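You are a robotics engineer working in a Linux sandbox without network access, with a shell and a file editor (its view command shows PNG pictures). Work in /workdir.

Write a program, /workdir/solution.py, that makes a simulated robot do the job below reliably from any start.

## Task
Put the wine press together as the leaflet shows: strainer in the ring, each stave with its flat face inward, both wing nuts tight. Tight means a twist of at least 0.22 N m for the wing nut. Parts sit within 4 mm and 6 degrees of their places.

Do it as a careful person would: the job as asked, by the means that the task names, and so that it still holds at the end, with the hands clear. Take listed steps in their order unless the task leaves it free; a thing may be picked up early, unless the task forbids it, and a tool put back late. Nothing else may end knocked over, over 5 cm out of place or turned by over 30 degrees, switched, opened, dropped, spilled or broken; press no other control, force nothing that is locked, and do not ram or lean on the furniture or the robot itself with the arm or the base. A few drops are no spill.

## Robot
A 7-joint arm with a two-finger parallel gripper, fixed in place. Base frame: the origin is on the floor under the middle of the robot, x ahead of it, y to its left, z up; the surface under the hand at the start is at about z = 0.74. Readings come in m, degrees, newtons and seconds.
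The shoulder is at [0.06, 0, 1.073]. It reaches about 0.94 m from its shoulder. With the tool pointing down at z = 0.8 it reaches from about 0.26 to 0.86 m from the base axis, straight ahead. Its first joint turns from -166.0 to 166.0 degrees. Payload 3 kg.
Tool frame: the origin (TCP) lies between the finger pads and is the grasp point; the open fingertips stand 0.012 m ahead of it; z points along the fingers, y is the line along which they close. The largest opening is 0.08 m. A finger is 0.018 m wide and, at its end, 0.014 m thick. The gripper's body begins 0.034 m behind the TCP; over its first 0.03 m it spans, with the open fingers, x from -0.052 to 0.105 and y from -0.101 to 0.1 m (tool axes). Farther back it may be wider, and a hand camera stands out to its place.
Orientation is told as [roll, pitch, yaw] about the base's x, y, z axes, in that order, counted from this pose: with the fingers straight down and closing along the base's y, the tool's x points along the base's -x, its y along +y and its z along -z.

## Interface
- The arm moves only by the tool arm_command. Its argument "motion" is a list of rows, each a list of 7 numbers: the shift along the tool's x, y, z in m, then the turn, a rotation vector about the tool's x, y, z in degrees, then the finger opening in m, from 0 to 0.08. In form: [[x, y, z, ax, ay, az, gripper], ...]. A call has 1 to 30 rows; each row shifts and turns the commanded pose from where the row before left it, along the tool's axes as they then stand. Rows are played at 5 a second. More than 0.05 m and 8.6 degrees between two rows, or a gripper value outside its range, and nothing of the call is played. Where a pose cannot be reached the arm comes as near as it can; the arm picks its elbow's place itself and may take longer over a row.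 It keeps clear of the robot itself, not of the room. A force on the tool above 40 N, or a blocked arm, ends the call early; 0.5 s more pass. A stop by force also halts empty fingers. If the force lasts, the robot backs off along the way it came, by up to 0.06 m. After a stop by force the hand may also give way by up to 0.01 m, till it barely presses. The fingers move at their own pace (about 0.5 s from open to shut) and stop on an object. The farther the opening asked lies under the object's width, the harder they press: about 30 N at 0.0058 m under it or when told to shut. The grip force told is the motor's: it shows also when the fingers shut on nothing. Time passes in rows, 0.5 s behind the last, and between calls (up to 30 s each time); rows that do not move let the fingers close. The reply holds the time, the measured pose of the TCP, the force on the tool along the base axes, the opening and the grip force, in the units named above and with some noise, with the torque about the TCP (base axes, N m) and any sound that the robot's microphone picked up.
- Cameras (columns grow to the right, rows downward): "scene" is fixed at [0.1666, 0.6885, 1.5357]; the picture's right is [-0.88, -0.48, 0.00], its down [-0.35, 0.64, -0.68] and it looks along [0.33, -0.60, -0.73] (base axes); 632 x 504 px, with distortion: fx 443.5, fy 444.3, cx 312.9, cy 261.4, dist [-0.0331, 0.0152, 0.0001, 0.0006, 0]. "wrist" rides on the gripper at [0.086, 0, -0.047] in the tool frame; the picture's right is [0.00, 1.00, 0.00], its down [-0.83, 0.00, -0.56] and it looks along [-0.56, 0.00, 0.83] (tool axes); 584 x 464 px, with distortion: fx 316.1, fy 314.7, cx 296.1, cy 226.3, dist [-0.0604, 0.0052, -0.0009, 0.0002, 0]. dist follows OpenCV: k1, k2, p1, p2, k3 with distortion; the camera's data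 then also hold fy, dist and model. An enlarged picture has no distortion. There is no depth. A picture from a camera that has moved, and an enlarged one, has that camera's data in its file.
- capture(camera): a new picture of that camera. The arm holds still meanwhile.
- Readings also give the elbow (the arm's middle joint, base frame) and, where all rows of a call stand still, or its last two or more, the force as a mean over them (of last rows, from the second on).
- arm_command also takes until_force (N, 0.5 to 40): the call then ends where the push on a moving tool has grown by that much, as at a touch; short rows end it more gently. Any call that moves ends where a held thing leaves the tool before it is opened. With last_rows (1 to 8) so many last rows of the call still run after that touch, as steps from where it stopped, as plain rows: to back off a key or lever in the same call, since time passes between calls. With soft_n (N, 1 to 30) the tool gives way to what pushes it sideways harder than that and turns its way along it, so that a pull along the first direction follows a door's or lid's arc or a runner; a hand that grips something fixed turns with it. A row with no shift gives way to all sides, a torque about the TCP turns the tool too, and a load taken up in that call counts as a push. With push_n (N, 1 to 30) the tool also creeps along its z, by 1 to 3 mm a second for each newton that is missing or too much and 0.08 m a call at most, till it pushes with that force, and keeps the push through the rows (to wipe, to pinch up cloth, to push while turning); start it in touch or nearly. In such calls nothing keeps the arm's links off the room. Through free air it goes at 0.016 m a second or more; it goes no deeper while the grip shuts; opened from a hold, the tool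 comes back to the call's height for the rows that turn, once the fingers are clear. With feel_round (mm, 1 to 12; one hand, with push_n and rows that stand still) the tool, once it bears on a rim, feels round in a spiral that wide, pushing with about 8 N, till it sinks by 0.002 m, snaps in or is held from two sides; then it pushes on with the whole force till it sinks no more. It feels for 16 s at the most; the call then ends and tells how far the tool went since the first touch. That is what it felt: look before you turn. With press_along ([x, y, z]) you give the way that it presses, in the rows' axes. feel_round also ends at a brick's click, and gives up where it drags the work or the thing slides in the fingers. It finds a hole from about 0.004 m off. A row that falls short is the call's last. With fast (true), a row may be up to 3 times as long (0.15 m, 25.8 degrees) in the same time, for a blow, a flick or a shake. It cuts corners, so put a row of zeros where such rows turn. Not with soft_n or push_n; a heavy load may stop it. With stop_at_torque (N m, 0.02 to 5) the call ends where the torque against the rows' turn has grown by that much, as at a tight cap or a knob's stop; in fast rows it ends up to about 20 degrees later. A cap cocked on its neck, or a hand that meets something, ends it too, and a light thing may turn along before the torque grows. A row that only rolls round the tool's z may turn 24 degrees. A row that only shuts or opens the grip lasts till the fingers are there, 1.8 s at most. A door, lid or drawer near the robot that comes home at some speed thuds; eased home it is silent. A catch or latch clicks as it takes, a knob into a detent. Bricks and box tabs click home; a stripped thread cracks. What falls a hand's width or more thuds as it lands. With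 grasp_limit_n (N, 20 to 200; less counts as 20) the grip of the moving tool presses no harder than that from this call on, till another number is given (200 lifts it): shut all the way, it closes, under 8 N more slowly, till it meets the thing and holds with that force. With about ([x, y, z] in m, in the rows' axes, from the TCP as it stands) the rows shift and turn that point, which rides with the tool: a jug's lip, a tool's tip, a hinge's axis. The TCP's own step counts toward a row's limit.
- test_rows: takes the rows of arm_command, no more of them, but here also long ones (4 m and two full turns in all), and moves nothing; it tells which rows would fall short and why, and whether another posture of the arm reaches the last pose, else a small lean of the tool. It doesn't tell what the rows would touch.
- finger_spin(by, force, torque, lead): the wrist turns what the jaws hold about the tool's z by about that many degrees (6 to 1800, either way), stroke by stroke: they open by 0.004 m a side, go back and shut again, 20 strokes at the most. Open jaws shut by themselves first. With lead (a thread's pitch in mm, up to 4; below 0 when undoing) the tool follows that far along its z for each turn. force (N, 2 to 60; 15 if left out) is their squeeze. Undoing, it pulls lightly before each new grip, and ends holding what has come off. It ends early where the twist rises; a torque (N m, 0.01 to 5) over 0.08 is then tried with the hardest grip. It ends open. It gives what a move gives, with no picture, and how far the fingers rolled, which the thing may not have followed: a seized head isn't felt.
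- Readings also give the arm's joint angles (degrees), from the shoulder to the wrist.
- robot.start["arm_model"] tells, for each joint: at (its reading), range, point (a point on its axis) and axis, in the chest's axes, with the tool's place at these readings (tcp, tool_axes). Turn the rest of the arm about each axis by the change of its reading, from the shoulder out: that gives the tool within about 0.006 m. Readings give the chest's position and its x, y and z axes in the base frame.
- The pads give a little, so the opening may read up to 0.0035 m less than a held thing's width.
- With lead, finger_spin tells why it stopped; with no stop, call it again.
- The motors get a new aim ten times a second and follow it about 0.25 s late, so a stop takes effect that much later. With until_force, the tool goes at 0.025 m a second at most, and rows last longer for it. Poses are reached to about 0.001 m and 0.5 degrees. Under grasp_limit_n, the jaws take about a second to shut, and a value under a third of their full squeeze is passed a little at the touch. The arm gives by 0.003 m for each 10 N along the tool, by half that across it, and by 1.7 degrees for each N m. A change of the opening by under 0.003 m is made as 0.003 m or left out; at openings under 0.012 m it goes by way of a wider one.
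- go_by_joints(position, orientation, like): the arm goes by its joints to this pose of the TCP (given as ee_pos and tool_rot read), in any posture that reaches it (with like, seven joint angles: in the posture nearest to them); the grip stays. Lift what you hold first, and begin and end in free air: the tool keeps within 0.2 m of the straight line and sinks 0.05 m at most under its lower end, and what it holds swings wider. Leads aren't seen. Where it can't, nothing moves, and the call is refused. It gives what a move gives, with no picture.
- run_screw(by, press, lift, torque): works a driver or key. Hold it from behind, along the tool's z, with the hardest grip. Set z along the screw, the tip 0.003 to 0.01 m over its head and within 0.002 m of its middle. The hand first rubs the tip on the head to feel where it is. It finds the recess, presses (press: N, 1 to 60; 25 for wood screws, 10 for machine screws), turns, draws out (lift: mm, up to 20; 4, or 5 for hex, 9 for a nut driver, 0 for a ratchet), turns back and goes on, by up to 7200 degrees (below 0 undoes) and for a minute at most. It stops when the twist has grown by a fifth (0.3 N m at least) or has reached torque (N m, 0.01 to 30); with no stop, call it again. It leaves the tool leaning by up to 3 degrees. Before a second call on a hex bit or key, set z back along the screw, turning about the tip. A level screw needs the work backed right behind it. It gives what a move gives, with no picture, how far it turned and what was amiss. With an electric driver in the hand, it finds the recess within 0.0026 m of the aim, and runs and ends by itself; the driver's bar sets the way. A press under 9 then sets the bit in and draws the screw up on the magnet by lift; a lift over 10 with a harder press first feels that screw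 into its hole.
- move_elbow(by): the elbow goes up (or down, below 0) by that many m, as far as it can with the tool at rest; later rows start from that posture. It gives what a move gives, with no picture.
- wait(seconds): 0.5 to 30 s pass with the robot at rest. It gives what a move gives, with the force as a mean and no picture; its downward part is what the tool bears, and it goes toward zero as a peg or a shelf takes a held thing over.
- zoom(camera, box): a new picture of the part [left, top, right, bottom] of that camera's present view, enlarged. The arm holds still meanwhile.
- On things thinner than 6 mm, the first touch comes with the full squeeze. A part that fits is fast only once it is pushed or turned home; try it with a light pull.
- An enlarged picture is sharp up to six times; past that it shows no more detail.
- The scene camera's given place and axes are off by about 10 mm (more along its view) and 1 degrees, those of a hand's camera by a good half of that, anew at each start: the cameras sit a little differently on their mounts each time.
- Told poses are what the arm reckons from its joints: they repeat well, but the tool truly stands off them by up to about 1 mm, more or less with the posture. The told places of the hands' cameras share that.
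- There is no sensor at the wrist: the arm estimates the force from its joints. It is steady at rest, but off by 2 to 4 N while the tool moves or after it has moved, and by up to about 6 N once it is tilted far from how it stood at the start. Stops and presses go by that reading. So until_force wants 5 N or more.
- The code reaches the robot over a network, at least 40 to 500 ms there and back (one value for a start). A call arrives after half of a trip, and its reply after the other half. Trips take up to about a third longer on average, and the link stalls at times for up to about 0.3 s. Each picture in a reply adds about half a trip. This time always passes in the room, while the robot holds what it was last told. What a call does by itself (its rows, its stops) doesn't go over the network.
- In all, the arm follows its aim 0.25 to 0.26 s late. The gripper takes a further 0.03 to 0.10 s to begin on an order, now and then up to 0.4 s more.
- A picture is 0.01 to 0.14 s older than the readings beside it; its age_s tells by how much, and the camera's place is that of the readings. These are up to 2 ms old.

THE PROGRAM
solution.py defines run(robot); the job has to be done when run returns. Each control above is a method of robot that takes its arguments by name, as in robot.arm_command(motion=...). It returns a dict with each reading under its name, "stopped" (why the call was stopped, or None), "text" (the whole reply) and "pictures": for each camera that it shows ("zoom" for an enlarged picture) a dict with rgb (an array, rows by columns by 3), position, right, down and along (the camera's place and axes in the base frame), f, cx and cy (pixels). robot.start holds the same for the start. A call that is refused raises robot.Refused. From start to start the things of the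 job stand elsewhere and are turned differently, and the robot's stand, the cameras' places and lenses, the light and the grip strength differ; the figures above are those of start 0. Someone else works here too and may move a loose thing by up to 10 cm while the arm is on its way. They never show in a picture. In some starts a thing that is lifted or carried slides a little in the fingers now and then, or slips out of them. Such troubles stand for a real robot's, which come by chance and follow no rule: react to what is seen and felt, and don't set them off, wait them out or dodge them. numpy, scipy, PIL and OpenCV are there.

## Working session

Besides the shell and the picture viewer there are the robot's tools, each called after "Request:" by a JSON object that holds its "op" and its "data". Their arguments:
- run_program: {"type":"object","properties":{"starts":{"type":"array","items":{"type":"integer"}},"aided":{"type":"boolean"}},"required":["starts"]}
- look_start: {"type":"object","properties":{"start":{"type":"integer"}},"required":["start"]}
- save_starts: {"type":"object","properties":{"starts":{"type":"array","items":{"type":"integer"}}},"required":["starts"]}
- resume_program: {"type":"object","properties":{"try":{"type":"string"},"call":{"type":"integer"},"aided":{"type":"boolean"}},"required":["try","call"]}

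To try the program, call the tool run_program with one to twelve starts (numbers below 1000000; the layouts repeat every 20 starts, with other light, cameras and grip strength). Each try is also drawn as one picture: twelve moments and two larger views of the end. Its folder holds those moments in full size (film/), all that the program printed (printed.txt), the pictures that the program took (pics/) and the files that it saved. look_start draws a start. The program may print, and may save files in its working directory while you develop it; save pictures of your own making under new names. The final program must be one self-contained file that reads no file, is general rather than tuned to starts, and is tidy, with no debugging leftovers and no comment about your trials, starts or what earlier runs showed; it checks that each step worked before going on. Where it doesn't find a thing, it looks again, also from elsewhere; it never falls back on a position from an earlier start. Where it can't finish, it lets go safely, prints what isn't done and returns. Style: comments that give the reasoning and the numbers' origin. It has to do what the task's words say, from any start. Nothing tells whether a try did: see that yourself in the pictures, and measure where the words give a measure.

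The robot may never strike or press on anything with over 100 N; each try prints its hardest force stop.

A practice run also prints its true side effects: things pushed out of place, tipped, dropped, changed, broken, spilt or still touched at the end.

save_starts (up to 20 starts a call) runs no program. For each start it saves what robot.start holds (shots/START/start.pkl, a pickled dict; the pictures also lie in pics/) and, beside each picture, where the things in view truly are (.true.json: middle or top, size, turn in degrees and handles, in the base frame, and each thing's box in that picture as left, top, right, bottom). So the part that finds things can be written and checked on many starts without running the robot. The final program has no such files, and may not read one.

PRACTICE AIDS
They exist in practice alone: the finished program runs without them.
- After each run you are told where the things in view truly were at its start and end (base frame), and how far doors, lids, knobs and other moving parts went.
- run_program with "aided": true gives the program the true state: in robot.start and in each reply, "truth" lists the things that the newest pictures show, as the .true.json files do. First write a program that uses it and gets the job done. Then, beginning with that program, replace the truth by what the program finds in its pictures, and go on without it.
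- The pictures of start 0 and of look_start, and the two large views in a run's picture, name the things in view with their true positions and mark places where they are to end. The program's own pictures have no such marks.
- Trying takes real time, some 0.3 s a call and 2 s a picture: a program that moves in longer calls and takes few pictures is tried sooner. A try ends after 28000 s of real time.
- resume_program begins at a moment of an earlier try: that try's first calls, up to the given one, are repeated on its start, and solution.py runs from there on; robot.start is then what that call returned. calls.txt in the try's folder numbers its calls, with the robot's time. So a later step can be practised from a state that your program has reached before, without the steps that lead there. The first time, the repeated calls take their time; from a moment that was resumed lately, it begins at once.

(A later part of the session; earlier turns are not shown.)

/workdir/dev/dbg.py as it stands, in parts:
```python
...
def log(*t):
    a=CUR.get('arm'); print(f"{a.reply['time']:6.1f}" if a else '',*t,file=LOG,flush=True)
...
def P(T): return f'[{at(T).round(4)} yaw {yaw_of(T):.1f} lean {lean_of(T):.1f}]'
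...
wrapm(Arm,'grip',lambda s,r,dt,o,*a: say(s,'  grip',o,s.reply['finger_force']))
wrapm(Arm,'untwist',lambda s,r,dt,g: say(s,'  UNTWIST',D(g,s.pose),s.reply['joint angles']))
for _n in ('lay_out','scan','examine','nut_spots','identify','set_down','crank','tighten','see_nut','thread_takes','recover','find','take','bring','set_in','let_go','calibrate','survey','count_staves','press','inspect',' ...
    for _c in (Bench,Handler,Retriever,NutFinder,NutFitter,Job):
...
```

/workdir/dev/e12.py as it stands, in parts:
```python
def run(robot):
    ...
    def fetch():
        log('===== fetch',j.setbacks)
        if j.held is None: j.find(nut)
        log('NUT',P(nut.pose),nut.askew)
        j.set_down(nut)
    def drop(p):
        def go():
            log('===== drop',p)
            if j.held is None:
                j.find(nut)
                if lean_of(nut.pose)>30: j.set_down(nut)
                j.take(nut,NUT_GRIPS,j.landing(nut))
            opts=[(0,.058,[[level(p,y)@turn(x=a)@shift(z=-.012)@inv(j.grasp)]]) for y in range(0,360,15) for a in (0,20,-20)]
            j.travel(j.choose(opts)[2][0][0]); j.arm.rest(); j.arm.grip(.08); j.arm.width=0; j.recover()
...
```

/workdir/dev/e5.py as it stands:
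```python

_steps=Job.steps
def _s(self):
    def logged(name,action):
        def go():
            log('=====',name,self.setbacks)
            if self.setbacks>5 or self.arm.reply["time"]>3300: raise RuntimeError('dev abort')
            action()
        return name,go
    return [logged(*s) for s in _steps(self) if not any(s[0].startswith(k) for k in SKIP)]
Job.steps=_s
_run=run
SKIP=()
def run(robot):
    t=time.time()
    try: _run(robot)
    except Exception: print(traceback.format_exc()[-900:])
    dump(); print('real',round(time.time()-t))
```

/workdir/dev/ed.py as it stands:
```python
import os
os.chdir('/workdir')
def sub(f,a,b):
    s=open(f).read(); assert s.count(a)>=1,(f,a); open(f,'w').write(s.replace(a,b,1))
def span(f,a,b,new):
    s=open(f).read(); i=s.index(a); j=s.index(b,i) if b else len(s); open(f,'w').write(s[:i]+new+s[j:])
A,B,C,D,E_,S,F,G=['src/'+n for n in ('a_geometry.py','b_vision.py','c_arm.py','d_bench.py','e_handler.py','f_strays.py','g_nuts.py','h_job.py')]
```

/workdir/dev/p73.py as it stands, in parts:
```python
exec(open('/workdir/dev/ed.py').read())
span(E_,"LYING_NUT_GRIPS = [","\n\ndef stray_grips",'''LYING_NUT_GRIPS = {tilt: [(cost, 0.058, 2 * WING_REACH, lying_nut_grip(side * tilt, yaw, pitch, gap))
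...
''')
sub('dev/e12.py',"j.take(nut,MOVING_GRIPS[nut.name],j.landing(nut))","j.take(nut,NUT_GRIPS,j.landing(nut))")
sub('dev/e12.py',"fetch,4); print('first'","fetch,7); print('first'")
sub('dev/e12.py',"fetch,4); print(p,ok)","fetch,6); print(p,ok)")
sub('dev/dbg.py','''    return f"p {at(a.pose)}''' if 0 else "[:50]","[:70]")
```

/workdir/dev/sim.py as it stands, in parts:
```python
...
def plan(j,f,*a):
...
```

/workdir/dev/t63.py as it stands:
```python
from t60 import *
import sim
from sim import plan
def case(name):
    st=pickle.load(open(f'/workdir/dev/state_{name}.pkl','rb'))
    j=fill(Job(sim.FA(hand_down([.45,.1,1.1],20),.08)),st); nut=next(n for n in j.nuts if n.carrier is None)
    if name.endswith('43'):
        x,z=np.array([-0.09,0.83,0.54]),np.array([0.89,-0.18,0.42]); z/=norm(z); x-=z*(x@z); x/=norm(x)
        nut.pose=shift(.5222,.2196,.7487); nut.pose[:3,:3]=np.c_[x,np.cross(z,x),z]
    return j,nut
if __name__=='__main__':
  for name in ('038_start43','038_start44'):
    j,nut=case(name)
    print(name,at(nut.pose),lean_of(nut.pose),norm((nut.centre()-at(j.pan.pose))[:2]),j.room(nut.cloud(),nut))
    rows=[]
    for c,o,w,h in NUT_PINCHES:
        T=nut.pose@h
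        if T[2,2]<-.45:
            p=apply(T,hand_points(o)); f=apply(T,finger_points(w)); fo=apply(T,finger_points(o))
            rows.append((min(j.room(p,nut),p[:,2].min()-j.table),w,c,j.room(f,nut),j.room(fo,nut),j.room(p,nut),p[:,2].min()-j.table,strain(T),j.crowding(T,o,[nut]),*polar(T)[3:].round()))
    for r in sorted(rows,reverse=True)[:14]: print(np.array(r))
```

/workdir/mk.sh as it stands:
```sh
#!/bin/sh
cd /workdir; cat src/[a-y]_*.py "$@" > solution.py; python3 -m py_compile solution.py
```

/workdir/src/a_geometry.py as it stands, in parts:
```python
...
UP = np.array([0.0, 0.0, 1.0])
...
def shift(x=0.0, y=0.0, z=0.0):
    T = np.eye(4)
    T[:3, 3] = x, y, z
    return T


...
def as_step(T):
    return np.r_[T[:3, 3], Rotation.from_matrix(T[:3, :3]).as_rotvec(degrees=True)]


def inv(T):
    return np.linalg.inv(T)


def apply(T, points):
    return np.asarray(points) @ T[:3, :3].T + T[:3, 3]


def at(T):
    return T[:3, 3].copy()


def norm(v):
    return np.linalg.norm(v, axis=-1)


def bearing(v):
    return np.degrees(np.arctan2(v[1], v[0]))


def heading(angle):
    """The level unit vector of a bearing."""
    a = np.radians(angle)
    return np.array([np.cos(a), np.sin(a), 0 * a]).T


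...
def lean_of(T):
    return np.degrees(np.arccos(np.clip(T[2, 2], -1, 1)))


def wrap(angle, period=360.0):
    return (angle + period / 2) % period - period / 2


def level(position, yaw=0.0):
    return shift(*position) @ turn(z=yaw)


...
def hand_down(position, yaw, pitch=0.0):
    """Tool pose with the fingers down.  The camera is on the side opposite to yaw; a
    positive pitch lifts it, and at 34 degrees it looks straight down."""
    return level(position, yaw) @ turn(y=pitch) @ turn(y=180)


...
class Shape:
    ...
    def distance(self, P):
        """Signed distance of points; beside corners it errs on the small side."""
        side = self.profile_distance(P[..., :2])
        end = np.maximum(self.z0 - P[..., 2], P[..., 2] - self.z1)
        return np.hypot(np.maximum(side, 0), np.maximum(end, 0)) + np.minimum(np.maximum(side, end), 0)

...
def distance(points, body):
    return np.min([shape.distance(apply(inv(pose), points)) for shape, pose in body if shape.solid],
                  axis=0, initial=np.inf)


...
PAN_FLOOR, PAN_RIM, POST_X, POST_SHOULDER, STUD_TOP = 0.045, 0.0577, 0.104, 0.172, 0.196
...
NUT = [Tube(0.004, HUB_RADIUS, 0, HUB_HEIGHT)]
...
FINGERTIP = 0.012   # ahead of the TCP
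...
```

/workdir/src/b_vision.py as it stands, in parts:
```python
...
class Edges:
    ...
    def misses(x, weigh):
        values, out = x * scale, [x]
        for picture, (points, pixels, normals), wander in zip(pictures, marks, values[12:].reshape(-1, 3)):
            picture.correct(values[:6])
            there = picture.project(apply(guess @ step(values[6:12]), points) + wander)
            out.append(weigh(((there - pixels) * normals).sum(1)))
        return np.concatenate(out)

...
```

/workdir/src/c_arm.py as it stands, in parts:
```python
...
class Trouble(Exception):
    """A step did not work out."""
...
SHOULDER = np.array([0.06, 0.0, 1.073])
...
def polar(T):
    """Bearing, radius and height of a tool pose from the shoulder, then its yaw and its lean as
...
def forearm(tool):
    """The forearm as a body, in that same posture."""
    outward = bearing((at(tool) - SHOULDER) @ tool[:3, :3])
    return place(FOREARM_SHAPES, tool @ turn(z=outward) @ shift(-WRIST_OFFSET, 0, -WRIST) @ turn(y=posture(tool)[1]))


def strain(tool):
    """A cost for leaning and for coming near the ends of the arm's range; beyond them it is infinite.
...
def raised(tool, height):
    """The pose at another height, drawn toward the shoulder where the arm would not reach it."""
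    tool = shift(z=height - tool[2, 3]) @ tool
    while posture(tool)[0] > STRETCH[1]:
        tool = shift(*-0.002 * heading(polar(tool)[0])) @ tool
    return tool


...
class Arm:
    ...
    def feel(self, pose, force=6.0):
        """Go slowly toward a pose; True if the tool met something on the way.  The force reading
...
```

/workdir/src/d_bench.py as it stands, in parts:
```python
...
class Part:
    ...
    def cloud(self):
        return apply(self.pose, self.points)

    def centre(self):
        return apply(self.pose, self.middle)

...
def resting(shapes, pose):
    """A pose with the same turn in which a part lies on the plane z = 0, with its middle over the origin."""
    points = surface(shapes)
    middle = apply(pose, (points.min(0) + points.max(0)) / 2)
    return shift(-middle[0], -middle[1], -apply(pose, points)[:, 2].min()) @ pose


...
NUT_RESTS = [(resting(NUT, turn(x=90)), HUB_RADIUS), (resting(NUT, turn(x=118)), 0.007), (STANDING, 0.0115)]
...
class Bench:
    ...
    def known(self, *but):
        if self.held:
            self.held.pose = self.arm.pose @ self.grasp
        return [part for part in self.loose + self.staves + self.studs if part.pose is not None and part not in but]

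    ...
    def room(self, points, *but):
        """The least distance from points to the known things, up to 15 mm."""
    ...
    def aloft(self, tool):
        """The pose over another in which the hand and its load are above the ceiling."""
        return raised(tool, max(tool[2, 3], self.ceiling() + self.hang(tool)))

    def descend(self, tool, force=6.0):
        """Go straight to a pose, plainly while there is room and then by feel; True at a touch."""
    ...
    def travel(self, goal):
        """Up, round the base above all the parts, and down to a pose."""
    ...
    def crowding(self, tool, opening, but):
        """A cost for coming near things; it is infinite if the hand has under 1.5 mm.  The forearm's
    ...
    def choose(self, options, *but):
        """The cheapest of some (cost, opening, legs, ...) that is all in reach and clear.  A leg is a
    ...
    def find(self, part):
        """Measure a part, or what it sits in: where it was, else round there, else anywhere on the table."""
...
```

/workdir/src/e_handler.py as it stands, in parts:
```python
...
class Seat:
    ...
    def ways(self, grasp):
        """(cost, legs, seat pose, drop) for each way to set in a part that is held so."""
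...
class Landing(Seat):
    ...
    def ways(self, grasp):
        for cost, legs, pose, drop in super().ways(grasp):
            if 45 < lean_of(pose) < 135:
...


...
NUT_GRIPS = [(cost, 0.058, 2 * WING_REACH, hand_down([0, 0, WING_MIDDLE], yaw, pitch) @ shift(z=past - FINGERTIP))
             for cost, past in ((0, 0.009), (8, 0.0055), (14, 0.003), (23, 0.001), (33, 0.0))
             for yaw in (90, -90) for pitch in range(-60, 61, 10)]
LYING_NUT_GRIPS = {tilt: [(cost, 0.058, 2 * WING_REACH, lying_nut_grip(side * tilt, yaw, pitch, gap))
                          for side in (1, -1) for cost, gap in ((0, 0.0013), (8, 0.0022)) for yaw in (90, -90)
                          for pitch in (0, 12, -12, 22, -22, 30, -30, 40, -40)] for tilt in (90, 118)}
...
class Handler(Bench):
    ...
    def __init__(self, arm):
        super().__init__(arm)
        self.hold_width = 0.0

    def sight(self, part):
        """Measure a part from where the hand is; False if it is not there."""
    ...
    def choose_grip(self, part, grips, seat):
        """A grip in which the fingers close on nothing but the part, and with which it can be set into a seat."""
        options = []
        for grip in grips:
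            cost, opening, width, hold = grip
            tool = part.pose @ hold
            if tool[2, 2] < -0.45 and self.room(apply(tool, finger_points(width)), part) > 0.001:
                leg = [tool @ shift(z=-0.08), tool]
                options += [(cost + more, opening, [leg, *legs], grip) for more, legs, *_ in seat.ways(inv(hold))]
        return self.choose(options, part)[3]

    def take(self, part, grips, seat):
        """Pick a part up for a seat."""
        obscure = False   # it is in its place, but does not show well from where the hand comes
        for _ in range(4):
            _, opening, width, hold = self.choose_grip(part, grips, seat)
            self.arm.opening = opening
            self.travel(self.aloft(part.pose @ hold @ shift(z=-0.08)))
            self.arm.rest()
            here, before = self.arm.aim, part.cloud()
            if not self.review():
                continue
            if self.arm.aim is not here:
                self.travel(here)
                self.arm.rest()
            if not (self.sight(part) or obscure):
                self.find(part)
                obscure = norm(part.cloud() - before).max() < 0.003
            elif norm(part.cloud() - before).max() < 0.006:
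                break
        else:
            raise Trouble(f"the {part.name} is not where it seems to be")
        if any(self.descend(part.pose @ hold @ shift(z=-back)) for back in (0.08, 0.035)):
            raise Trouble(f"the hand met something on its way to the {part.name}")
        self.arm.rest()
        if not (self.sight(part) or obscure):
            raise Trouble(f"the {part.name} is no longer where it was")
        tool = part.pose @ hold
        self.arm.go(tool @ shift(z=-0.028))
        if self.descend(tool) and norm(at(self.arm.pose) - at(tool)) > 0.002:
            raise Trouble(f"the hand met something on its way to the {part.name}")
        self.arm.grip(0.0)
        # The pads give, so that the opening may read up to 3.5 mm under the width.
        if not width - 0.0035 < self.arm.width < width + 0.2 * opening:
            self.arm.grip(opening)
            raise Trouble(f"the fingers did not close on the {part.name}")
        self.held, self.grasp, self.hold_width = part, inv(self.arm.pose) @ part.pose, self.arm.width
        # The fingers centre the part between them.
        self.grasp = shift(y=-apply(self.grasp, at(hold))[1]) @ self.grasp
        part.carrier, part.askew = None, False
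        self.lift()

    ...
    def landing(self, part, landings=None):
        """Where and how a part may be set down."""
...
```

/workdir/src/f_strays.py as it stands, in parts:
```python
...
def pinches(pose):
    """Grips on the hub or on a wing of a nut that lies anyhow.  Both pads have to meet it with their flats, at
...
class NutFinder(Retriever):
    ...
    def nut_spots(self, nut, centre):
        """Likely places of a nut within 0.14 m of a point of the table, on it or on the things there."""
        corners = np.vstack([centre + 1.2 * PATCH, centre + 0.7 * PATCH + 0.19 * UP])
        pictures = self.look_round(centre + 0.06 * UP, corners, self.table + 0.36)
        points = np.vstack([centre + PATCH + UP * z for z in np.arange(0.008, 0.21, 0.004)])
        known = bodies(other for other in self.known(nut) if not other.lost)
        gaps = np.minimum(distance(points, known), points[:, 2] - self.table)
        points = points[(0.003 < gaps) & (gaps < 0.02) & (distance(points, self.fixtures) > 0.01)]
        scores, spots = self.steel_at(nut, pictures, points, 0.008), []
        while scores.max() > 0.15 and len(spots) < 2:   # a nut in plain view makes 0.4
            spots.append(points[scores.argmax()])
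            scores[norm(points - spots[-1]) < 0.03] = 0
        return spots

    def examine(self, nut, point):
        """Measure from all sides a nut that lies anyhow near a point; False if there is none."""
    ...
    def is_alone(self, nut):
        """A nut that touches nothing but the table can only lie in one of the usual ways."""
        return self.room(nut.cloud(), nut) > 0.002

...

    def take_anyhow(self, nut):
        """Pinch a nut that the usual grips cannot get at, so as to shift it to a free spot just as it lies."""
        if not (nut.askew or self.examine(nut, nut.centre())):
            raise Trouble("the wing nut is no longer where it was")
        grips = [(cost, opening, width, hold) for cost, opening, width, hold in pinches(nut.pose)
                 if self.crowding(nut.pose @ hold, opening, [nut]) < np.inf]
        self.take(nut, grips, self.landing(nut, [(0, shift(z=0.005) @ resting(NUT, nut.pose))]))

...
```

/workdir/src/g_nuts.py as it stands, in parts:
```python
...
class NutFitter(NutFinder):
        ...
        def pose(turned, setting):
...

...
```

```bash
cd /workdir; grep -v "  fit \|choose\|UNTW\|review" runs/041*/log.txt | cut -c1-200 | head -150
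```

```text
1770.5 bias [-0.0009  0.0004  0.0007]
1770.5 ===== fetch 0
1806.0 examine wing nut 29s True
1806.0 identify wing nut 34s True
1806.0 find wing nut 34s 
1806.0 find wing nut 34s 
1806.0 NUT [[0.5222 0.2196 0.7487] yaw 96.3 lean 64.5] True
1806.0 !! take no pose of the hand is both in reach and clear
1852.5   feel True left [ -4.7   2.8 -20.2] | p [0.5343 0.2056 0.776 ] pol [ 26.   7. -14.] F [1.4, 2.0, 1.3] T [-0.34, -0.02, 0.1] w 0.051 stopped in row 4: the arm was blocked (forearm on something 
1852.5 !! take the hand met something on its way to the wing nut
1852.5 !! set_down the hand met something on its way to the wing nut
1855.7 recover  8s 
1855.7 ===== fetch 1
1900.2 examine wing nut 32s True
1900.2 identify wing nut 39s True
1900.2 find wing nut 39s 
1900.2 find wing nut 39s 
1900.2 NUT [[0.5221 0.2195 0.7488] yaw 96.1 lean 64.7] True
1900.2 !! take no pose of the hand is both in reach and clear
1941.5   feel True left [  2.1   5.7 -31.5] | p [0.5274 0.2027 0.7873] pol [ 27.   7. -14.] F [0.4, 0.3, 0.6] T [-0.14, 0.12, -0.16] w 0.051 stopped in row 2: the arm was blocked (forearm on something
1941.5 !! take the hand met something on its way to the wing nut
1941.5 !! set_down the hand met something on its way to the wing nut
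1944.7 recover  8s 
1944.7 ===== fetch 2
1979.8 examine wing nut 29s True
1979.8 identify wing nut 35s True
1979.8 find wing nut 35s 
1979.8 find wing nut 35s 
1979.8 NUT [[0.5222 0.2196 0.7485] yaw 96.3 lean 64.4] True
1979.8 !! take no pose of the hand is both in reach and clear
2024.5   feel True left [ -4.5   3.1 -21.1] | p [0.5341 0.2053 0.7767] pol [ 26.   7. -15.] F [1.1, -0.6, 0.1] T [-0.14, 0.16, -0.05] w 0.051 stopped in row 4: the arm was blocked (forearm on somethin
2024.5 !! take the hand met something on its way to the wing nut
2024.5 !! set_down the hand met something on its way to the wing nut
2027.7 recover  8s 
2027.7 ===== fetch 3
2069.3 examine wing nut 30s True
2069.3 identify wing nut 36s True
2069.3 find wing nut 36s 
2069.3 find wing nut 36s 
2069.3 NUT [[0.5222 0.2196 0.7488] yaw 96.2 lean 64.8] True
2069.3 !! take no pose of the hand is both in reach and clear
2118.5   feel True left [ -2.5   6.5 -20.3] | p [0.5321 0.202  0.7761] pol [ 27.   7. -14.] F [1.0, -0.4, -0.3] T [0.08, 0.05, -0.11] w 0.051 stopped in row 7: the arm was blocked (forearm on somethin
2118.5 !! take the hand met something on its way to the wing nut
2118.5 !! set_down the hand met something on its way to the wing nut
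2121.7 recover  2s 
2121.7 ===== fetch 4
2156.3 examine wing nut 28s True
2156.3 identify wing nut 33s True
2156.3 find wing nut 33s 
2156.3 find wing nut 33s 
2156.3 NUT [[0.5223 0.2195 0.7487] yaw 96.4 lean 64.5] True
2156.3 !! take no pose of the hand is both in reach and clear
2209.2   feel True left [ -1.1  16.4 -14.1] | p [0.5307 0.192  0.7699] pol [ 27.   7. -14.] F [0.8, 0.2, 0.2] T [-0.25, 0.21, 0.0] w 0.051 stopped in row 7: the arm was blocked (forearm on something o
2209.2 !! take the hand met something on its way to the wing nut
2209.2 !! set_down the hand met something on its way to the wing nut
2212.3 recover  2s 
2212.3 ===== fetch 5
2248.2 examine wing nut 30s True
2248.2 identify wing nut 36s True
2248.2 find wing nut 36s 
2248.2 find wing nut 36s 
2248.2 NUT [[0.5222 0.2185 0.7486] yaw 97.4 lean 66.0] True
2248.2 !! take no pose of the hand is both in reach and clear
2294.5   feel False left [ 0.3  0.4 -0.4] | p [0.5289 0.2067 0.7589] pol [ 26.   7. -13.] F [1.2, -0.2, 1.0] T [-0.2, 0.28, -0.04] w 0.051 
2296.8   STOP 1 {'grasp_limit_n': 200} | p [0.5285 0.2054 0.7586] pol [ 26.   6. -13.] F [1.7, 0.9, -0.3] T [-0.42, 0.29, 0.03] w 0.0 stopped in row 1: the force on the tool passed its limit at 48 N (
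2298.2   grip 0.0 28.8 | p [0.5286 0.2054 0.7589] pol [ 26.   6. -13.] F [1.7, 0.6, -0.3] T [-0.39, 0.3, 0.06] w 0.0 
2301.2   grip 0.051 0.1 | p [0.5286 0.2053 0.7588] pol [ 26.   6. -13.] F [1.7, 0.8, -0.4] T [-0.43, 0.27, 0.05] w 0.0507 
2301.2 !! take the fingers did not close on the wing nut
2301.2 !! set_down the fingers did not close on the wing nut
2304.3 recover  2s 
2304.3 ===== fetch 6
2353.6 examine wing nut 34s False
2353.6 identify wing nut 42s False
2390.7 nut_spots wing nut 24s [array([0.5502, 0.2105, 0.7596]), array([0.4502, 0.3185, 0.9476])]
2426.6 examine wing nut 30s True
2426.6 find wing nut 96s 
2426.6 find wing nut 96s 
2426.6 NUT [[0.5598 0.2163 0.7536] yaw -42.1 lean 117.9] True
2426.6 !! take no pose of the hand is both in reach and clear
2474.3   feel False left [-0.4 -0.1 -0.4] | p [0.5445 0.1984 0.7559] pol [ 28.   7. -13.] F [0.5, -0.2, 1.1] T [-0.18, 0.2, 0.1] w 0.0597 
2477.6   grip 0.0 39.5 | p [0.5441 0.1984 0.7561] pol [ 28.   7. -13.] F [0.0, 0.9, 3.9] T [-0.24, 0.08, -0.04] w 0.0449 
2479.2 take wing nut 31s 
2485.0   STOP 22 {} | p [0.5524 0.0433 1.0442] pol [129.  -5. -11.] F [-0.3, 0.8, 0.4] T [-0.19, 0.1, -0.12] w 0.0 stopped in row 19: the held thing left the tool; the commanded pose is
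2485.0   SOUND ['heard: thud']
2485.0 !! bring the arm did not get to its aim (stopped in row 19: the held thing left the tool; the commanded pose is now the measured one)
2485.0 !! bring the arm did not get to its aim (stopped in row 19: the held thing left the tool; the commanded pose is now the measured one)
2485.0 !! set_in the arm did not get to its aim (stopped in row 19: the held thing left the tool; the commanded pose is now the measured one)
2485.0 !! set_down the arm did not get to its aim (stopped in row 19: the held thing left the tool; the commanded pose is now the measured one)
2485.0 !! set_down the arm did not get to its aim (stopped in row 19: the held thing left the tool; the commanded pose is now the measured one)
```

```bash
cd /workdir; cat > dev/p74.py <<'EOF'
exec(open('/workdir/dev/ed.py').read())
sub(E_,'''        self.hold_width = 0.0
''','''        self.hold_width = 0.0
        self.misses = []   # the tool's poses in the grips that have failed since the last one that held
''')
sub(E_,'''                leg = [tool @ shift(z=-0.08), tool]
''','''                leg = [tool @ shift(z=-0.08), tool]
                # What was in the way of a grip, be it of the forearm, would be in the way of its like.
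                cost += 50 * sum(norm(as_step(inv(miss) @ tool) / ([0.02] * 3 + [40] * 3)) < 1 for miss in self.misses)
''')
sub(E_,'''        if any(self.descend(part.pose @ hold @ shift(z=-back))''','''        self.misses.append(part.pose @ hold)
        if any(self.descend(part.pose @ hold @ shift(z=-back))''')
sub(E_,'''        part.carrier, part.askew = None, False
''','''        part.carrier, part.askew, self.misses = None, False, []
''')
sub('dev/dbg.py',"""[:70]}\"""","""[:90]}\"+(f" E {l['elbow']} J {l['joint angles']}" if 'blocked' in (l['stopped'] or '') else '')""")
EOF
python3 dev/p74.py; cd dev; cat > t66.py <<'EOF'
from t63 import *
j,nut=case('038_start43')
G=[x for x in pinches(nut.pose) if j.crowding(nut.pose@x[3],x[1],[nut])<np.inf]
for c,o,w,h in G:
    T=nut.pose@h
    if strain(T)<np.inf: print(round(c),w,polar(T)[3:].round(),round(strain(T)),round(j.crowding(T,o,[nut])),apply(h,[0,0,FINGERTIP]),min(distance(p.cloud(),forearm(T)).min() for p in (j.crossbar,j.nuts[1])).round(3))
EOF
python3 t66.py
```

```text
-2 0.037 [ 26.   7. -13.] 3 15 [-0.0106 -0.003   0.008 ] 0.018
-2 0.037 [206.   7. -13.] 9 15 [-0.0106 -0.003   0.008 ] 0.018
4 0.037 [ 26.   7. -13.] 3 14 [-0.0095 -0.0003  0.0088] 0.019
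4 0.037 [206.   7. -13.] 9 14 [-0.0095 -0.0003  0.0088] 0.019
2 0.036 [ 36.   9. -12.] 2 21 [-0.01   -0.0039  0.0089] 0.011
8 0.036 [ 36.   9. -12.] 2 19 [-0.0089 -0.0013  0.0099] 0.012
14 0.036 [ 36.   9. -12.] 2 17 [-0.0078  0.0013  0.0107] 0.013
8 0.036 [ 36.   9. -12.] 2 21 [-0.01   -0.0039  0.0089] 0.011
14 0.036 [ 36.   9. -12.] 2 19 [-0.009  -0.0013  0.0099] 0.012
20 0.036 [ 36.   9. -12.] 2 17 [-0.0078  0.0014  0.0107] 0.013
```

```bash
cd /workdir; cat > dev/p75.py <<'EOF'
exec(open('/workdir/dev/ed.py').read())
span(S,"    def take_anyhow(self, nut):",None,'''    def pinch(self, nut):
        """Take a nut by whatever the fingers can get at, so as to shift it to a free spot just as it lies."""
        grips = [(cost, opening, width, hold) for cost, opening, width, hold in pinches(nut.pose)
                 if self.crowding(nut.pose @ hold, opening, [nut]) < np.inf]
        self.take(nut, grips, self.landing(nut, [(0, shift(z=0.005) @ resting(NUT, nut.pose))]))

    def rake(self, nut):
        """With the shut fingertips, draw a nut 3 cm away from the nearest thing."""
        cloud, others = nut.cloud(), np.vstack([other.cloud() for other in self.known(nut) if not other.lost])
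        nearest = others[np.argsort(norm((others - nut.centre())[:, :2]))[:40]].mean(0)
        options = []
        for side, height, yaw, pitch in itertools.product((0, 30, -30, 60, -60), np.arange(0.003, 0.035, 0.004),
                                                          range(0, 360, 45), (0, 20, -20, 40, -40)):
            way = bearing(nut.centre() - nearest) + side
            within = cloud[cloud[:, 2] > cloud[:, 2].min() + height + 0.005]   # what the fingertips can catch
            if len(within):
                behind = within.mean(0) + ((within - within.mean(0)) @ heading(way)).min() * heading(way)
                tip = hand_down([*behind[:2], cloud[:, 2].min() + height], way + yaw, pitch) @ shift(z=-FINGERTIP)
                leg = [shift(*by * heading(way)) @ tip for by in (-0.02, 0.02)]   # they are 2 to 3 cm thick
                options.append((0.3 * abs(side) + 1000 * height, 0.0, [leg]))
        _, self.arm.opening, ((start, end),) = self.choose(options, nut)
        self.misses.append(start)
        self.travel(self.aloft(start))
        self.descend(start)
        self.arm.feel(end, 10)
        self.arm.go(raised(self.arm.aim, self.arm.aim[2, 3] + 0.03), pace=0.015)
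        nut.pose = shift(*(at(end) - at(start)) / 2) @ nut.pose
        self.find(nut)

    def free(self, nut):
        """Get a nut out of a place where the usual grips fail.  Raking is surer on the table, but would make it
        fall from higher up.  Where the one has failed, the other is tried."""
        if not (nut.askew or self.examine(nut, nut.centre())):
            raise Trouble("the wing nut is no longer where it was")
        low, failed = nut.centre()[2] < self.table + 0.04, len(self.misses) % 2 == 1
        first, second = (self.rake, self.pinch) if low != failed else (self.pinch, self.rake)
        try:
            first(nut)
        except Stuck:
            second(nut)

    def set_down(self, part):
        if part in self.nuts and self.held is not part:
            lean = lean_of(part.pose)
            grips = NUT_GRIPS if lean < 30 else [] if part.askew else LYING_NUT_GRIPS[90 if lean < 105 else 118]
            try:
                self.take(part, grips, self.landing(part))
            except Stuck:
                self.free(part)
        if part not in self.nuts or self.held:
            super().set_down(part)
''')
sub('dev/dbg.py',"'lay_out','scan',","'lay_out','rake','pinch','scan',")
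sub('dev/e12.py',"        j.set_down(nut)\n    def drop","""        for _ in range(4):
            j.set_down(nut); log('NUT',P(nut.pose),nut.askew)
            if j.room(nut.cloud(),nut)>.014 and not j.misses: break
    def drop""")
EOF
python3 dev/p75.py; cd dev; cat > t67.py <<'EOF'
from t63 import *
for name in ('038_start43','038_start44'):
    j,nut=case(name); j.last=None; plan(j,j.rake,nut)
    if j.last: print([apply(T,[0,0,FINGERTIP]) for T in j.last[2][0]],nut.centre())
EOF
python3 t67.py; cd ..;  ./mk.sh dev/dbg.py dev/state.py dev/restore.py dev/e12.py
```

```text
  stuck 1200 3.7
  stuck 600 3.3
```

```bash
cd /workdir; sed -i 's/np.arange(0.003, 0.035, 0.004),/np.arange(0.002, 0.04, 0.002),/; s/cloud\[:, 2\].min() + height + 0.005\]/cloud[:, 2].min() + height + 0.003]/' src/f_strays.py; cd dev; python3 t67.py; python3 - <<'EOF'
from t63 import *
j,nut=case('038_start43'); print(nut.cloud()[:,2].min(),nut.cloud()[:,2].max(),j.rack.cloud()[:,2].max())
EOF
```

```text
  options 2800 7.5 s cost 28 open 0.0 [[0.52, -49.13, 15.12, 13.09]]
[array([0.5489, 0.2507, 0.7681]), array([0.532 , 0.2144, 0.7681])] [0.5333 0.2174 0.7539]
  stuck 1600 8.2
0.7400750456728986 0.7717202314466125 0.7620576428946109
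```

```bash
cd /workdir; ./mk.sh dev/dbg.py dev/state.py dev/restore.py dev/e12.py
```

```text
(no output)
```

Request:
{"op": "resume_program", "data": {"try": "038_start43", "call": 978}}

```text
start 43: the program ran to its end; ended at 3332 s after 744 calls; force stops 0; side effects: none; picture: runs/042_start43/film.png
truly, at the start (base frame, m): press pan middle [0.348, 0.367, 0.838], turned -41.0 degrees; stave ring middle [0.142, 0.472, 0.75], turned 125.0 degrees; round strainer middle [0.503, 0.492, 0.756], turned -24.0 degrees; oak stave middle [0.542, 0.245, 0.798], turned -124.0 degrees; oak stave middle [0.589, 0.214, 0.798], turned -124.0 degrees; oak stave middle [0.636, 0.183, 0.798], turned -124.0 degrees; oak stave middle [0.682, 0.152, 0.798], turned -124.0 degrees; oak stave middle [0.571, 0.288, 0.798], turned -124.0 degrees; oak stave middle [0.618, 0.257, 0.798], turned -124.0 degrees; oak stave middle [0.664, 0.226, 0.798], turned -124.0 degrees; oak stave middle [0.711, 0.195, 0.798], turned -124.0 degrees; oak stave middle [0.6, 0.331, 0.798], turned -124.0 degrees; oak stave middle [0.646, 0.301, 0.798], turned -124.0 degrees; oak stave middle [0.693, 0.27, 0.798], turned -124.0 degrees; oak stave middle [0.74, 0.239, 0.798], turned -124.0 degrees; basket hoop middle [-0.017, 0.652, 0.749], turned 17.0 degrees
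truly, at the end (base frame, m): press pan middle [0.349, 0.367, 0.838], turned -41.0 degrees; stave ring middle [0.356, 0.376, 0.795], turned 109.0 degrees; round strainer middle [0.356, 0.376, 0.801], turned -35.0 degrees; oak stave middle [0.375, 0.321, 0.842], turned -71.0 degrees; oak stave middle [0.318, 0.332, 0.842], turned -131.0 degrees; oak stave middle [0.312, 0.414, 0.842], turned 139.0 degrees; oak stave middle [0.345, 0.319, 0.842], turned -100.0 degrees; oak stave middle [0.301, 0.357, 0.842], turned -161.0 degrees; oak stave middle [0.336, 0.431, 0.842], turned 109.0 degrees; oak stave middle [0.394, 0.42, 0.842], turned 49.0 degrees; oak stave middle [0.299, 0.387, 0.842], turned 169.0 degrees; oak stave middle [0.367, 0.433, 0.842], turned 79.0 degrees; oak stave middle [0.411, 0.395, 0.842], turned 19.0 degrees; oak stave middle [0.413, 0.365, 0.842], turned -10.0 degrees; basket hoop middle [0.356, 0.375, 0.887], turned -49.0 degrees; press crossbar middle [0.356, 0.376, 0.943], turned -41.0 degrees
first True
[0.3184 0.2785 0.8896] True
fetch: the wing nut is no longer where it was
fetch: the wing nut is no longer where it was
fetch: the wing nut is no longer where it was
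fetch: the wing nut is no longer where it was
fetch: the wing nut is no longer where it was
fetch: the arm did not get to its aim (out of reach)
[0.2853 0.3288 0.9146] False
real 1346
```

```bash
cd /workdir; grep -v "  fit \|choose\|UNTW\|review\| find \|identify" runs/042*/log.txt | cut -c1-260 | head -150
```

```text
1770.5 bias [-0.0009  0.0004  0.0007]
1770.5 ===== fetch 0
1806.5 examine wing nut 31s True
1806.5 NUT [[0.5222 0.2193 0.7483] yaw 96.5 lean 64.6] True
1806.5 !! take no pose of the hand is both in reach and clear
1839.3   feel False left [-0.2 -0.6 -0.1] | p [0.5526 0.2494 0.779 ] pol [128.  16.  13.] F [-0.9, 0.8, 1.9] T [-0.3, -0.02, -0.03] w 0.0 
1842.1   feel False left [-0.4 -0.7  0. ] | p [0.5361 0.2132 0.7789] pol [131.  15.  13.] F [1.0, -0.8, -0.5] T [0.01, 0.25, -0.17] w 0.0 
1849.8 rake wing nut 33s 
1849.8 set_down wing nut 33s 
1849.8 NUT [[0.5172 0.2146 0.7396] yaw -57.0 lean 0.0] False
1849.8 !! take no pose of the hand is both in reach and clear
1907.6 examine wing nut 44s True
1959.7   feel False left [-0.1 -1.1  0.7] | p [0.4949 0.1974 0.8361] pol [196.   4. -15.] F [1.1, 0.6, 0.5] T [-0.28, 0.46, 0.19] w 0.06 
1962.5   feel False left [ 0.1 -1.3  0.6] | p [0.5036 0.2051 0.7927] pol [195.   4. -15.] F [1.9, -0.4, 0.3] T [-0.24, 0.2, 0.18] w 0.06 
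1969.0   feel False left [ 0.1 -1.3  1.1] | p [0.5105 0.2109 0.7584] pol [195.   4. -15.] F [0.9, -0.5, -0.8] T [-0.12, 0.25, 0.07] w 0.06 
1972.2   grip 0.0 38.5 | p [0.5105 0.2108 0.7585] pol [195.   4. -15.] F [0.6, -0.5, -0.7] T [-0.1, 0.23, 0.05] w 0.0449 
1973.8 take wing nut 49s 
1973.8 pinch wing nut 67s 
1981.2 bring  9s 
1981.2 bring  9s 
1995.1   feel False left [ 0.4 -0.7 -0.6] | p [0.5349 0.0228 0.7666] pol [123. -13.  -8.] F [1.1, 0.1, 0.8] T [0.0, 0.26, 0.2] w 0.0449 
2004.4   feel True left [ 0.1 -0.2 -2.3] | p [0.5351 0.0225 0.7583] pol [123. -13.  -9.] F [0.3, 0.1, 0.9] T [-0.08, 0.25, 0.23] w 0.0449 stopped in row 1: the force on the tool changed by as much as was asked; the commanded pos
2005.8 set_in  31s 
2008.6   grip 0.057 0.0 | p [0.5351 0.0225 0.7584] pol [123. -13.  -9.] F [0.2, 0.2, 0.7] T [-0.06, 0.22, 0.25] w 0.057 
2010.4 let_go  3s 
2023.7 set_down wing nut 43s 
2023.7 set_down wing nut 176s 
2023.7 NUT [[0.54   0.017  0.7395] yaw 29.2 lean 0.0] False
2023.7 ===== drop [0.3184 0.2785 0.8896]
2055.4   feel False left [-0.7  0.  -0.3] | p [0.5402 0.0177 0.7606] pol [118.  -0.  -0.] F [1.1, 0.8, 1.1] T [0.02, 0.03, 0.15] w 0.057 
2058.7   grip 0.0 39.2 | p [0.5402 0.0177 0.7606] pol [118.  -0.  -0.] F [1.2, 0.8, 1.3] T [-0.02, 0.05, 0.15] w 0.0451 
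2060.6 take wing nut 21s 
2073.4   SOUND ['heard: thud']
2074.9   grip 0.08 0.0 | p [0.3187 0.2768 0.8985] pol [28. -0. -0.] F [0.9, 0.2, 0.3] T [0.04, 0.1, 0.17] w 0.0801 
2077.8 recover  2s 
2090.6 bring  13s 
2090.6 bring  13s 
2106.7   feel False left [-0.7  0.3 -0.4] | p [0.0965 0.5081 0.7683] pol [34. -0.  0.] F [-0.2, 1.6, 0.3] T [-0.39, 0.03, 0.27] w 0.0801 
2114.0   feel False left [ 0.2  0.  -0.1] | p [0.0956 0.5084 0.759 ] pol [34. -0.  0.] F [0.4, 0.5, 0.8] T [-0.33, 0.08, 0.12] w 0.0801 
2115.4 set_in  27s 
2118.2   grip 0.057 0.1 | p [0.0956 0.5084 0.7591] pol [35. -0.  0.] F [0.6, 0.4, 0.5] T [-0.34, 0.09, 0.09] w 0.057 
2120.0 let_go  3s 
2151.0 nut_spots wing nut 22s [array([0.0474, 0.3687, 0.7556]), array([0.0194, 0.3887, 0.7476])]
2193.2 examine wing nut 37s False
2243.2 examine wing nut 39s False
2291.4 nut_spots wing nut 31s []
2327.8 nut_spots wing nut 27s [array([0.3195, 0.2767, 0.7556]), array([0.2715, 0.3487, 0.8996])]
2372.0 examine wing nut 37s True
2388.2 set_down wing nut 240s 
2388.2 set_down wing nut 240s 
2388.2 ===== fetch 0
2393.1 NUT [[0.3195 0.2771 0.7396] yaw -15.2 lean 0.0] False
2393.1 !! take no pose of the hand is both in reach and clear
2432.8 examine wing nut 33s True
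2432.8 !! rake no pose of the hand is both in reach and clear
2488.4   feel False left [0.6 0.8 0.2] | p [0.3174 0.2689 0.7592] pol [ 34.   8. -12.] F [-0.6, 1.2, 0.6] T [-0.24, -0.01, 0.19] w 0.06 
2491.7   grip 0.0 39.2 | p [0.3167 0.2682 0.7594] pol [ 34.   8. -12.] F [0.1, 1.1, 2.9] T [-0.11, 0.14, 0.13] w 0.0452 
2493.5 take wing nut 57s 
2493.5 pinch wing nut 88s 
2500.4 bring  11s 
2500.4 bring  11s 
2514.2   feel False left [ 0.4 -0.7 -0.7] | p [0.1037 0.5056 0.7669] pol [69. 14. -5.] F [0.4, -0.4, 0.2] T [0.11, 0.15, 0.13] w 0.0452 
2521.3   feel True left [-0.1 -0.  -2. ] | p [0.1042 0.5045 0.7593] pol [69. 14. -5.] F [-0.6, 0.0, 1.6] T [0.0, -0.04, 0.08] w 0.0452 stopped in row 1: the force on the tool changed by as much as was asked; the commanded pos
2522.7 set_in  35s 
2525.4   grip 0.057 0.0 | p [0.1042 0.5046 0.7593] pol [69. 14. -5.] F [-0.6, 0.4, 1.2] T [-0.03, 0.0, 0.08] w 0.0573 
2527.2 let_go  3s 
2533.2 set_down wing nut 42s 
2533.2 set_down wing nut 176s 
2533.2 NUT [[0.0976 0.5083 0.7396] yaw 59.3 lean 0.1] False
2533.2 ===== drop [0.2853 0.3288 0.9146]
2564.0   feel False left [ 0.1  0.3 -0.4] | p [0.0967 0.508  0.7607] pol [64.  0. -0.] F [-0.3, 0.2, 1.8] T [-0.18, 0.09, -0.16] w 0.0573 
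2567.2   grip 0.0 39.1 | p [0.0967 0.508  0.7608] pol [64.  0. -0.] F [0.0, 0.2, 1.6] T [-0.18, 0.11, -0.15] w 0.0451 
2569.0 take wing nut 22s 
2581.8   SOUND ['heard: thud']
2583.1   grip 0.08 0.0 | p [0.287  0.3287 0.9235] pol [ 4.  0. -0.] F [0.3, 0.5, 1.3] T [-0.25, 0.1, 0.13] w 0.0801 
2586.4 recover  2s 
2591.5 bring  8s 
2591.5 bring  8s 
2607.2   feel False left [-0.6 -1.2 -0.1] | p [0.0962 0.5099 0.7681] pol [ 4. -0. -0.] F [-0.4, 1.9, 0.2] T [-0.31, -0.01, 0.25] w 0.0801 
2614.2   feel False left [ 0.4 -0.2 -0.1] | p [0.0952 0.5089 0.7591] pol [ 4.  0. -0.] F [-0.1, 2.1, 1.4] T [-0.23, -0.04, 0.02] w 0.0801 
2615.5 set_in  23s 
2618.3   grip 0.057 0.0 | p [0.0953 0.5088 0.7591] pol [ 4.  0. -0.] F [-0.3, 2.1, 1.3] T [-0.24, -0.05, 0.03] w 0.057 
2620.1 let_go  3s 
2649.9 nut_spots wing nut 18s [array([0.0471, 0.3689, 0.7556]), array([0.0191, 0.3889, 0.7476])]
2691.7 examine wing nut 34s False
2740.9 examine wing nut 38s False
2788.2 nut_spots wing nut 30s []
2824.5 nut_spots wing nut 26s [array([0.2875, 0.3287, 0.8116]), array([0.2795, 0.3367, 0.8396])]
2868.1 examine wing nut 36s True
2868.1 set_down wing nut 211s 
2868.1 set_down wing nut 211s 
2868.1 ===== fetch 0
2883.8 NUT [[0.292  0.3314 0.7396] yaw 146.5 lean 0.0] False
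2883.8 !! take no pose of the hand is both in reach and clear
2922.6 examine wing nut 32s False
2922.6 !! set_down the wing nut is no longer where it was
2934.2 recover  5s 
2934.2 ===== fetch 1
2941.4 NUT [[0.2931 0.3309 0.7396] yaw 145.2 lean 0.0] False
2941.4 !! take no pose of the hand is both in reach and clear
2977.9 examine wing nut 30s False
2977.9 !! set_down the wing nut is no longer where it was
2989.0 recover  6s 
2989.0 ===== fetch 2
2997.3 NUT [[0.2918 0.3308 0.7396] yaw -33.0 lean 0.0] False
2997.3 !! take no pose of the hand is both in reach and clear
3031.8 examine wing nut 28s False
3031.8 !! set_down the wing nut is no longer where it was
3042.9 recover  5s 
3042.9 ===== fetch 3
3049.9 NUT [[0.2934 0.331  0.7396] yaw 146.3 lean 0.0] False
3049.9 !! take no pose of the hand is both in reach and clear
3086.0 examine wing nut 30s False
3086.0 !! set_down the wing nut is no longer where it was
3097.8 recover  5s 
3097.8 ===== fetch 4
3106.3 NUT [[0.2928 0.3313 0.7396] yaw 149.7 lean 0.0] False
3106.3 !! take no pose of the hand is both in reach and clear
3140.6 examine wing nut 28s False
3140.6 !! set_down the wing nut is no longer where it was
3151.6 recover  5s 
3151.6 ===== fetch 5
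3195.2 examine wing nut 29s False
3237.8 nut_spots wing nut 29s [array([0.2875, 0.3295, 0.8076]), array([0.1555, 0.2295, 0.7556])]
3280.4 examine wing nut 33s True
3280.4 NUT [[0.287  0.3289 0.7983] yaw 149.7 lean 0.5] True
3280.4 !! take no pose of the hand is both in reach and clear
3280.4 !! take no pose of the hand is both in reach and clear
3280.4 !! pinch no pose of the hand is both in reach and clear
3331.7   STOP 32 {} | p [0.2402 0.321  0.8975] pol [-52. -32. -24.] F [0.2, 0.8, 0.0] T [-0.21, 0.21, -0.15] w 0.0 
3331.7 !! rake the arm did not get to its aim (out of reach)
3331.7 !! set_down the arm did not get to its aim (out of reach)
```

```bash
cd /workdir; cat > dev/p76.py <<'EOF'
exec(open('/workdir/dev/ed.py').read())
sub(S,'''        """A nut that touches nothing but the table can only lie in one of the usual ways."""
        return self.room(nut.cloud(), nut) > 0.002''','''        """A nut with nothing beside it or over it can only lie in one of the usual ways."""
        return self.room(np.vstack([nut.cloud(), nut.cloud() + 0.02 * UP]), nut) > 0.002''')
sub(S,"(distance(points, self.fixtures) > 0.01)]","(distance(points, self.fixtures) > 0.01)\n                        & (distance(points, self.top) < -0.01)]")
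sub(S,"(0, 30, -30, 60, -60), np.arange(0.002, 0.04, 0.002),","range(-90, 91, 30), np.arange(0.002, 0.04, 0.002),")
EOF
python3 dev/p76.py; cd dev; cat > t68.py <<'EOF'
from t63 import *
import io,contextlib
def feasible(j,nut):
    out=''
    lean=lean_of(nut.pose)
    grips = NUT_GRIPS if lean < 30 else LYING_NUT_GRIPS[90 if lean < 105 else 118]
    def pin():
        g=[x for x in pinches(nut.pose) if strain(nut.pose@x[3])<np.inf and j.crowding(nut.pose@x[3],x[1],[nut])<np.inf]
        j.choose_grip(nut,g,j.landing(nut,[(0, shift(z=0.005) @ resting(NUT, nut.pose))]))
    for n,f in (('G',lambda:j.choose_grip(nut,grips,j.landing(nut))),('R',lambda:j.rake(nut)),('P',pin)):
        j.last=None; t=time.time()
        with contextlib.redirect_stdout(io.StringIO()): plan(j,f)
        out+=f' {n}{"+" if j.last else "-"}({time.time()-t:.0f}s)'+(str(polar(j.last[2][0][-1])[3:].round()) if j.last else '')
        if j.last: break
    return out
if __name__=='__main__':
    j,nut=case('038_start43'); c=at(j.pan.pose); rnd=np.random.default_rng(int(sys.argv[1]))
    cases=[('real',level([.287,.3289,.7983],149.7))] if sys.argv[1]=='0' else []
    while len(cases)<9:
        b=rnd.uniform(0,360); kind=['rim','under','hoop','under'][len(cases)%4]
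        rest=NUT_RESTS[rnd.integers(3)][0]
        r,z={'rim':(.084,PAN_RIM),'under':(rnd.uniform(.085,.115),0),'hoop':(.066,.156)}[kind]
        nut.pose=level(c+r*heading(b)+z*UP,rnd.uniform(0,360))@rest
        if j.room(nut.cloud(),nut)>-.001: cases.append((f'{kind} r{r:.3f} b{wrap(b-bearing(c-SHOULDER)):.0f} lean{lean_of(nut.pose):.0f}',nut.pose))
    for n,T in cases:
        nut.pose=T; print(n,feasible(j,nut),flush=True)
EOF
(python3 t68.py 0 > /tmp/a0 2>&1 & python3 t68.py 1 > /tmp/a1 2>&1; wait); cat /tmp/a0 /tmp/a1
```

```text
real  G-(10s) R+(22s)[-47. -29. -27.]
under r0.086 b177 lean118  G-(0s) R-(17s) P-(22s)
hoop r0.066 b-119 lean90  G-(0s) R-(16s) P+(38s)[  5.   1. -15.]
under r0.113 b-149 lean118  G-(0s) R-(15s) P+(18s)[29.  0. -0.]
rim r0.084 b-149 lean0  G-(34s) R-(25s) P-(38s)
under r0.104 b-7 lean90  G-(0s) R+(15s)[169.   4.  20.]
hoop r0.066 b-165 lean0  G+(3s)[  0.   0. -10.]
under r0.107 b-3 lean118  G-(0s) R+(17s)[180.  -0.  20.]
rim r0.084 b162 lean118  G-(3s) R-(19s) P-(22s)
rim r0.084 b142 lean118  G+(1s)[-46. -29. -28.]
under r0.093 b21 lean118  G-(0s) R-(20s) P-(24s)
hoop r0.066 b49 lean118  G-(0s) R+(7s)[149.  20.  34.]
under r0.101 b-151 lean118  G-(0s) R-(16s) P-(24s)
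rim r0.084 b-29 lean90  G-(0s) R+(8s)[177.   2.  40.]
under r0.110 b162 lean0  G-(0s) R+(19s)[-45. -14. -14.]
hoop r0.066 b132 lean90  G-(0s) R+(4s)[-28.  -9. -18.]
under r0.109 b-117 lean90  G-(0s) R-(16s) P+(36s)[73. 14. -4.]
rim r0.084 b-123 lean0  G-(0s) R+(24s)[ 52.  32. -25.]
```

```bash
cd /workdir; grep -l "open 0.034 \|open 0.044 " runs/03[5-8]*/log.txt; grep -c "!! set_down no pose" runs/03[5-8]*/log.txt | grep -v ":0"; awk 'length>120{print FILENAME": "FNR}' src/*.py; cp -r src bak/ctx11; ./mk.sh dev/dbg.py dev/e5.py
```

```text
runs/035_start6/log.txt
runs/035_start8/log.txt
runs/037_start26/log.txt
runs/038_start40/log.txt
runs/038_start46/log.txt
runs/036_start18/log.txt:6
runs/037_start26/log.txt:4
runs/038_start43/log.txt:5
runs/038_start44/log.txt:7
runs/038_start45/log.txt:5
```

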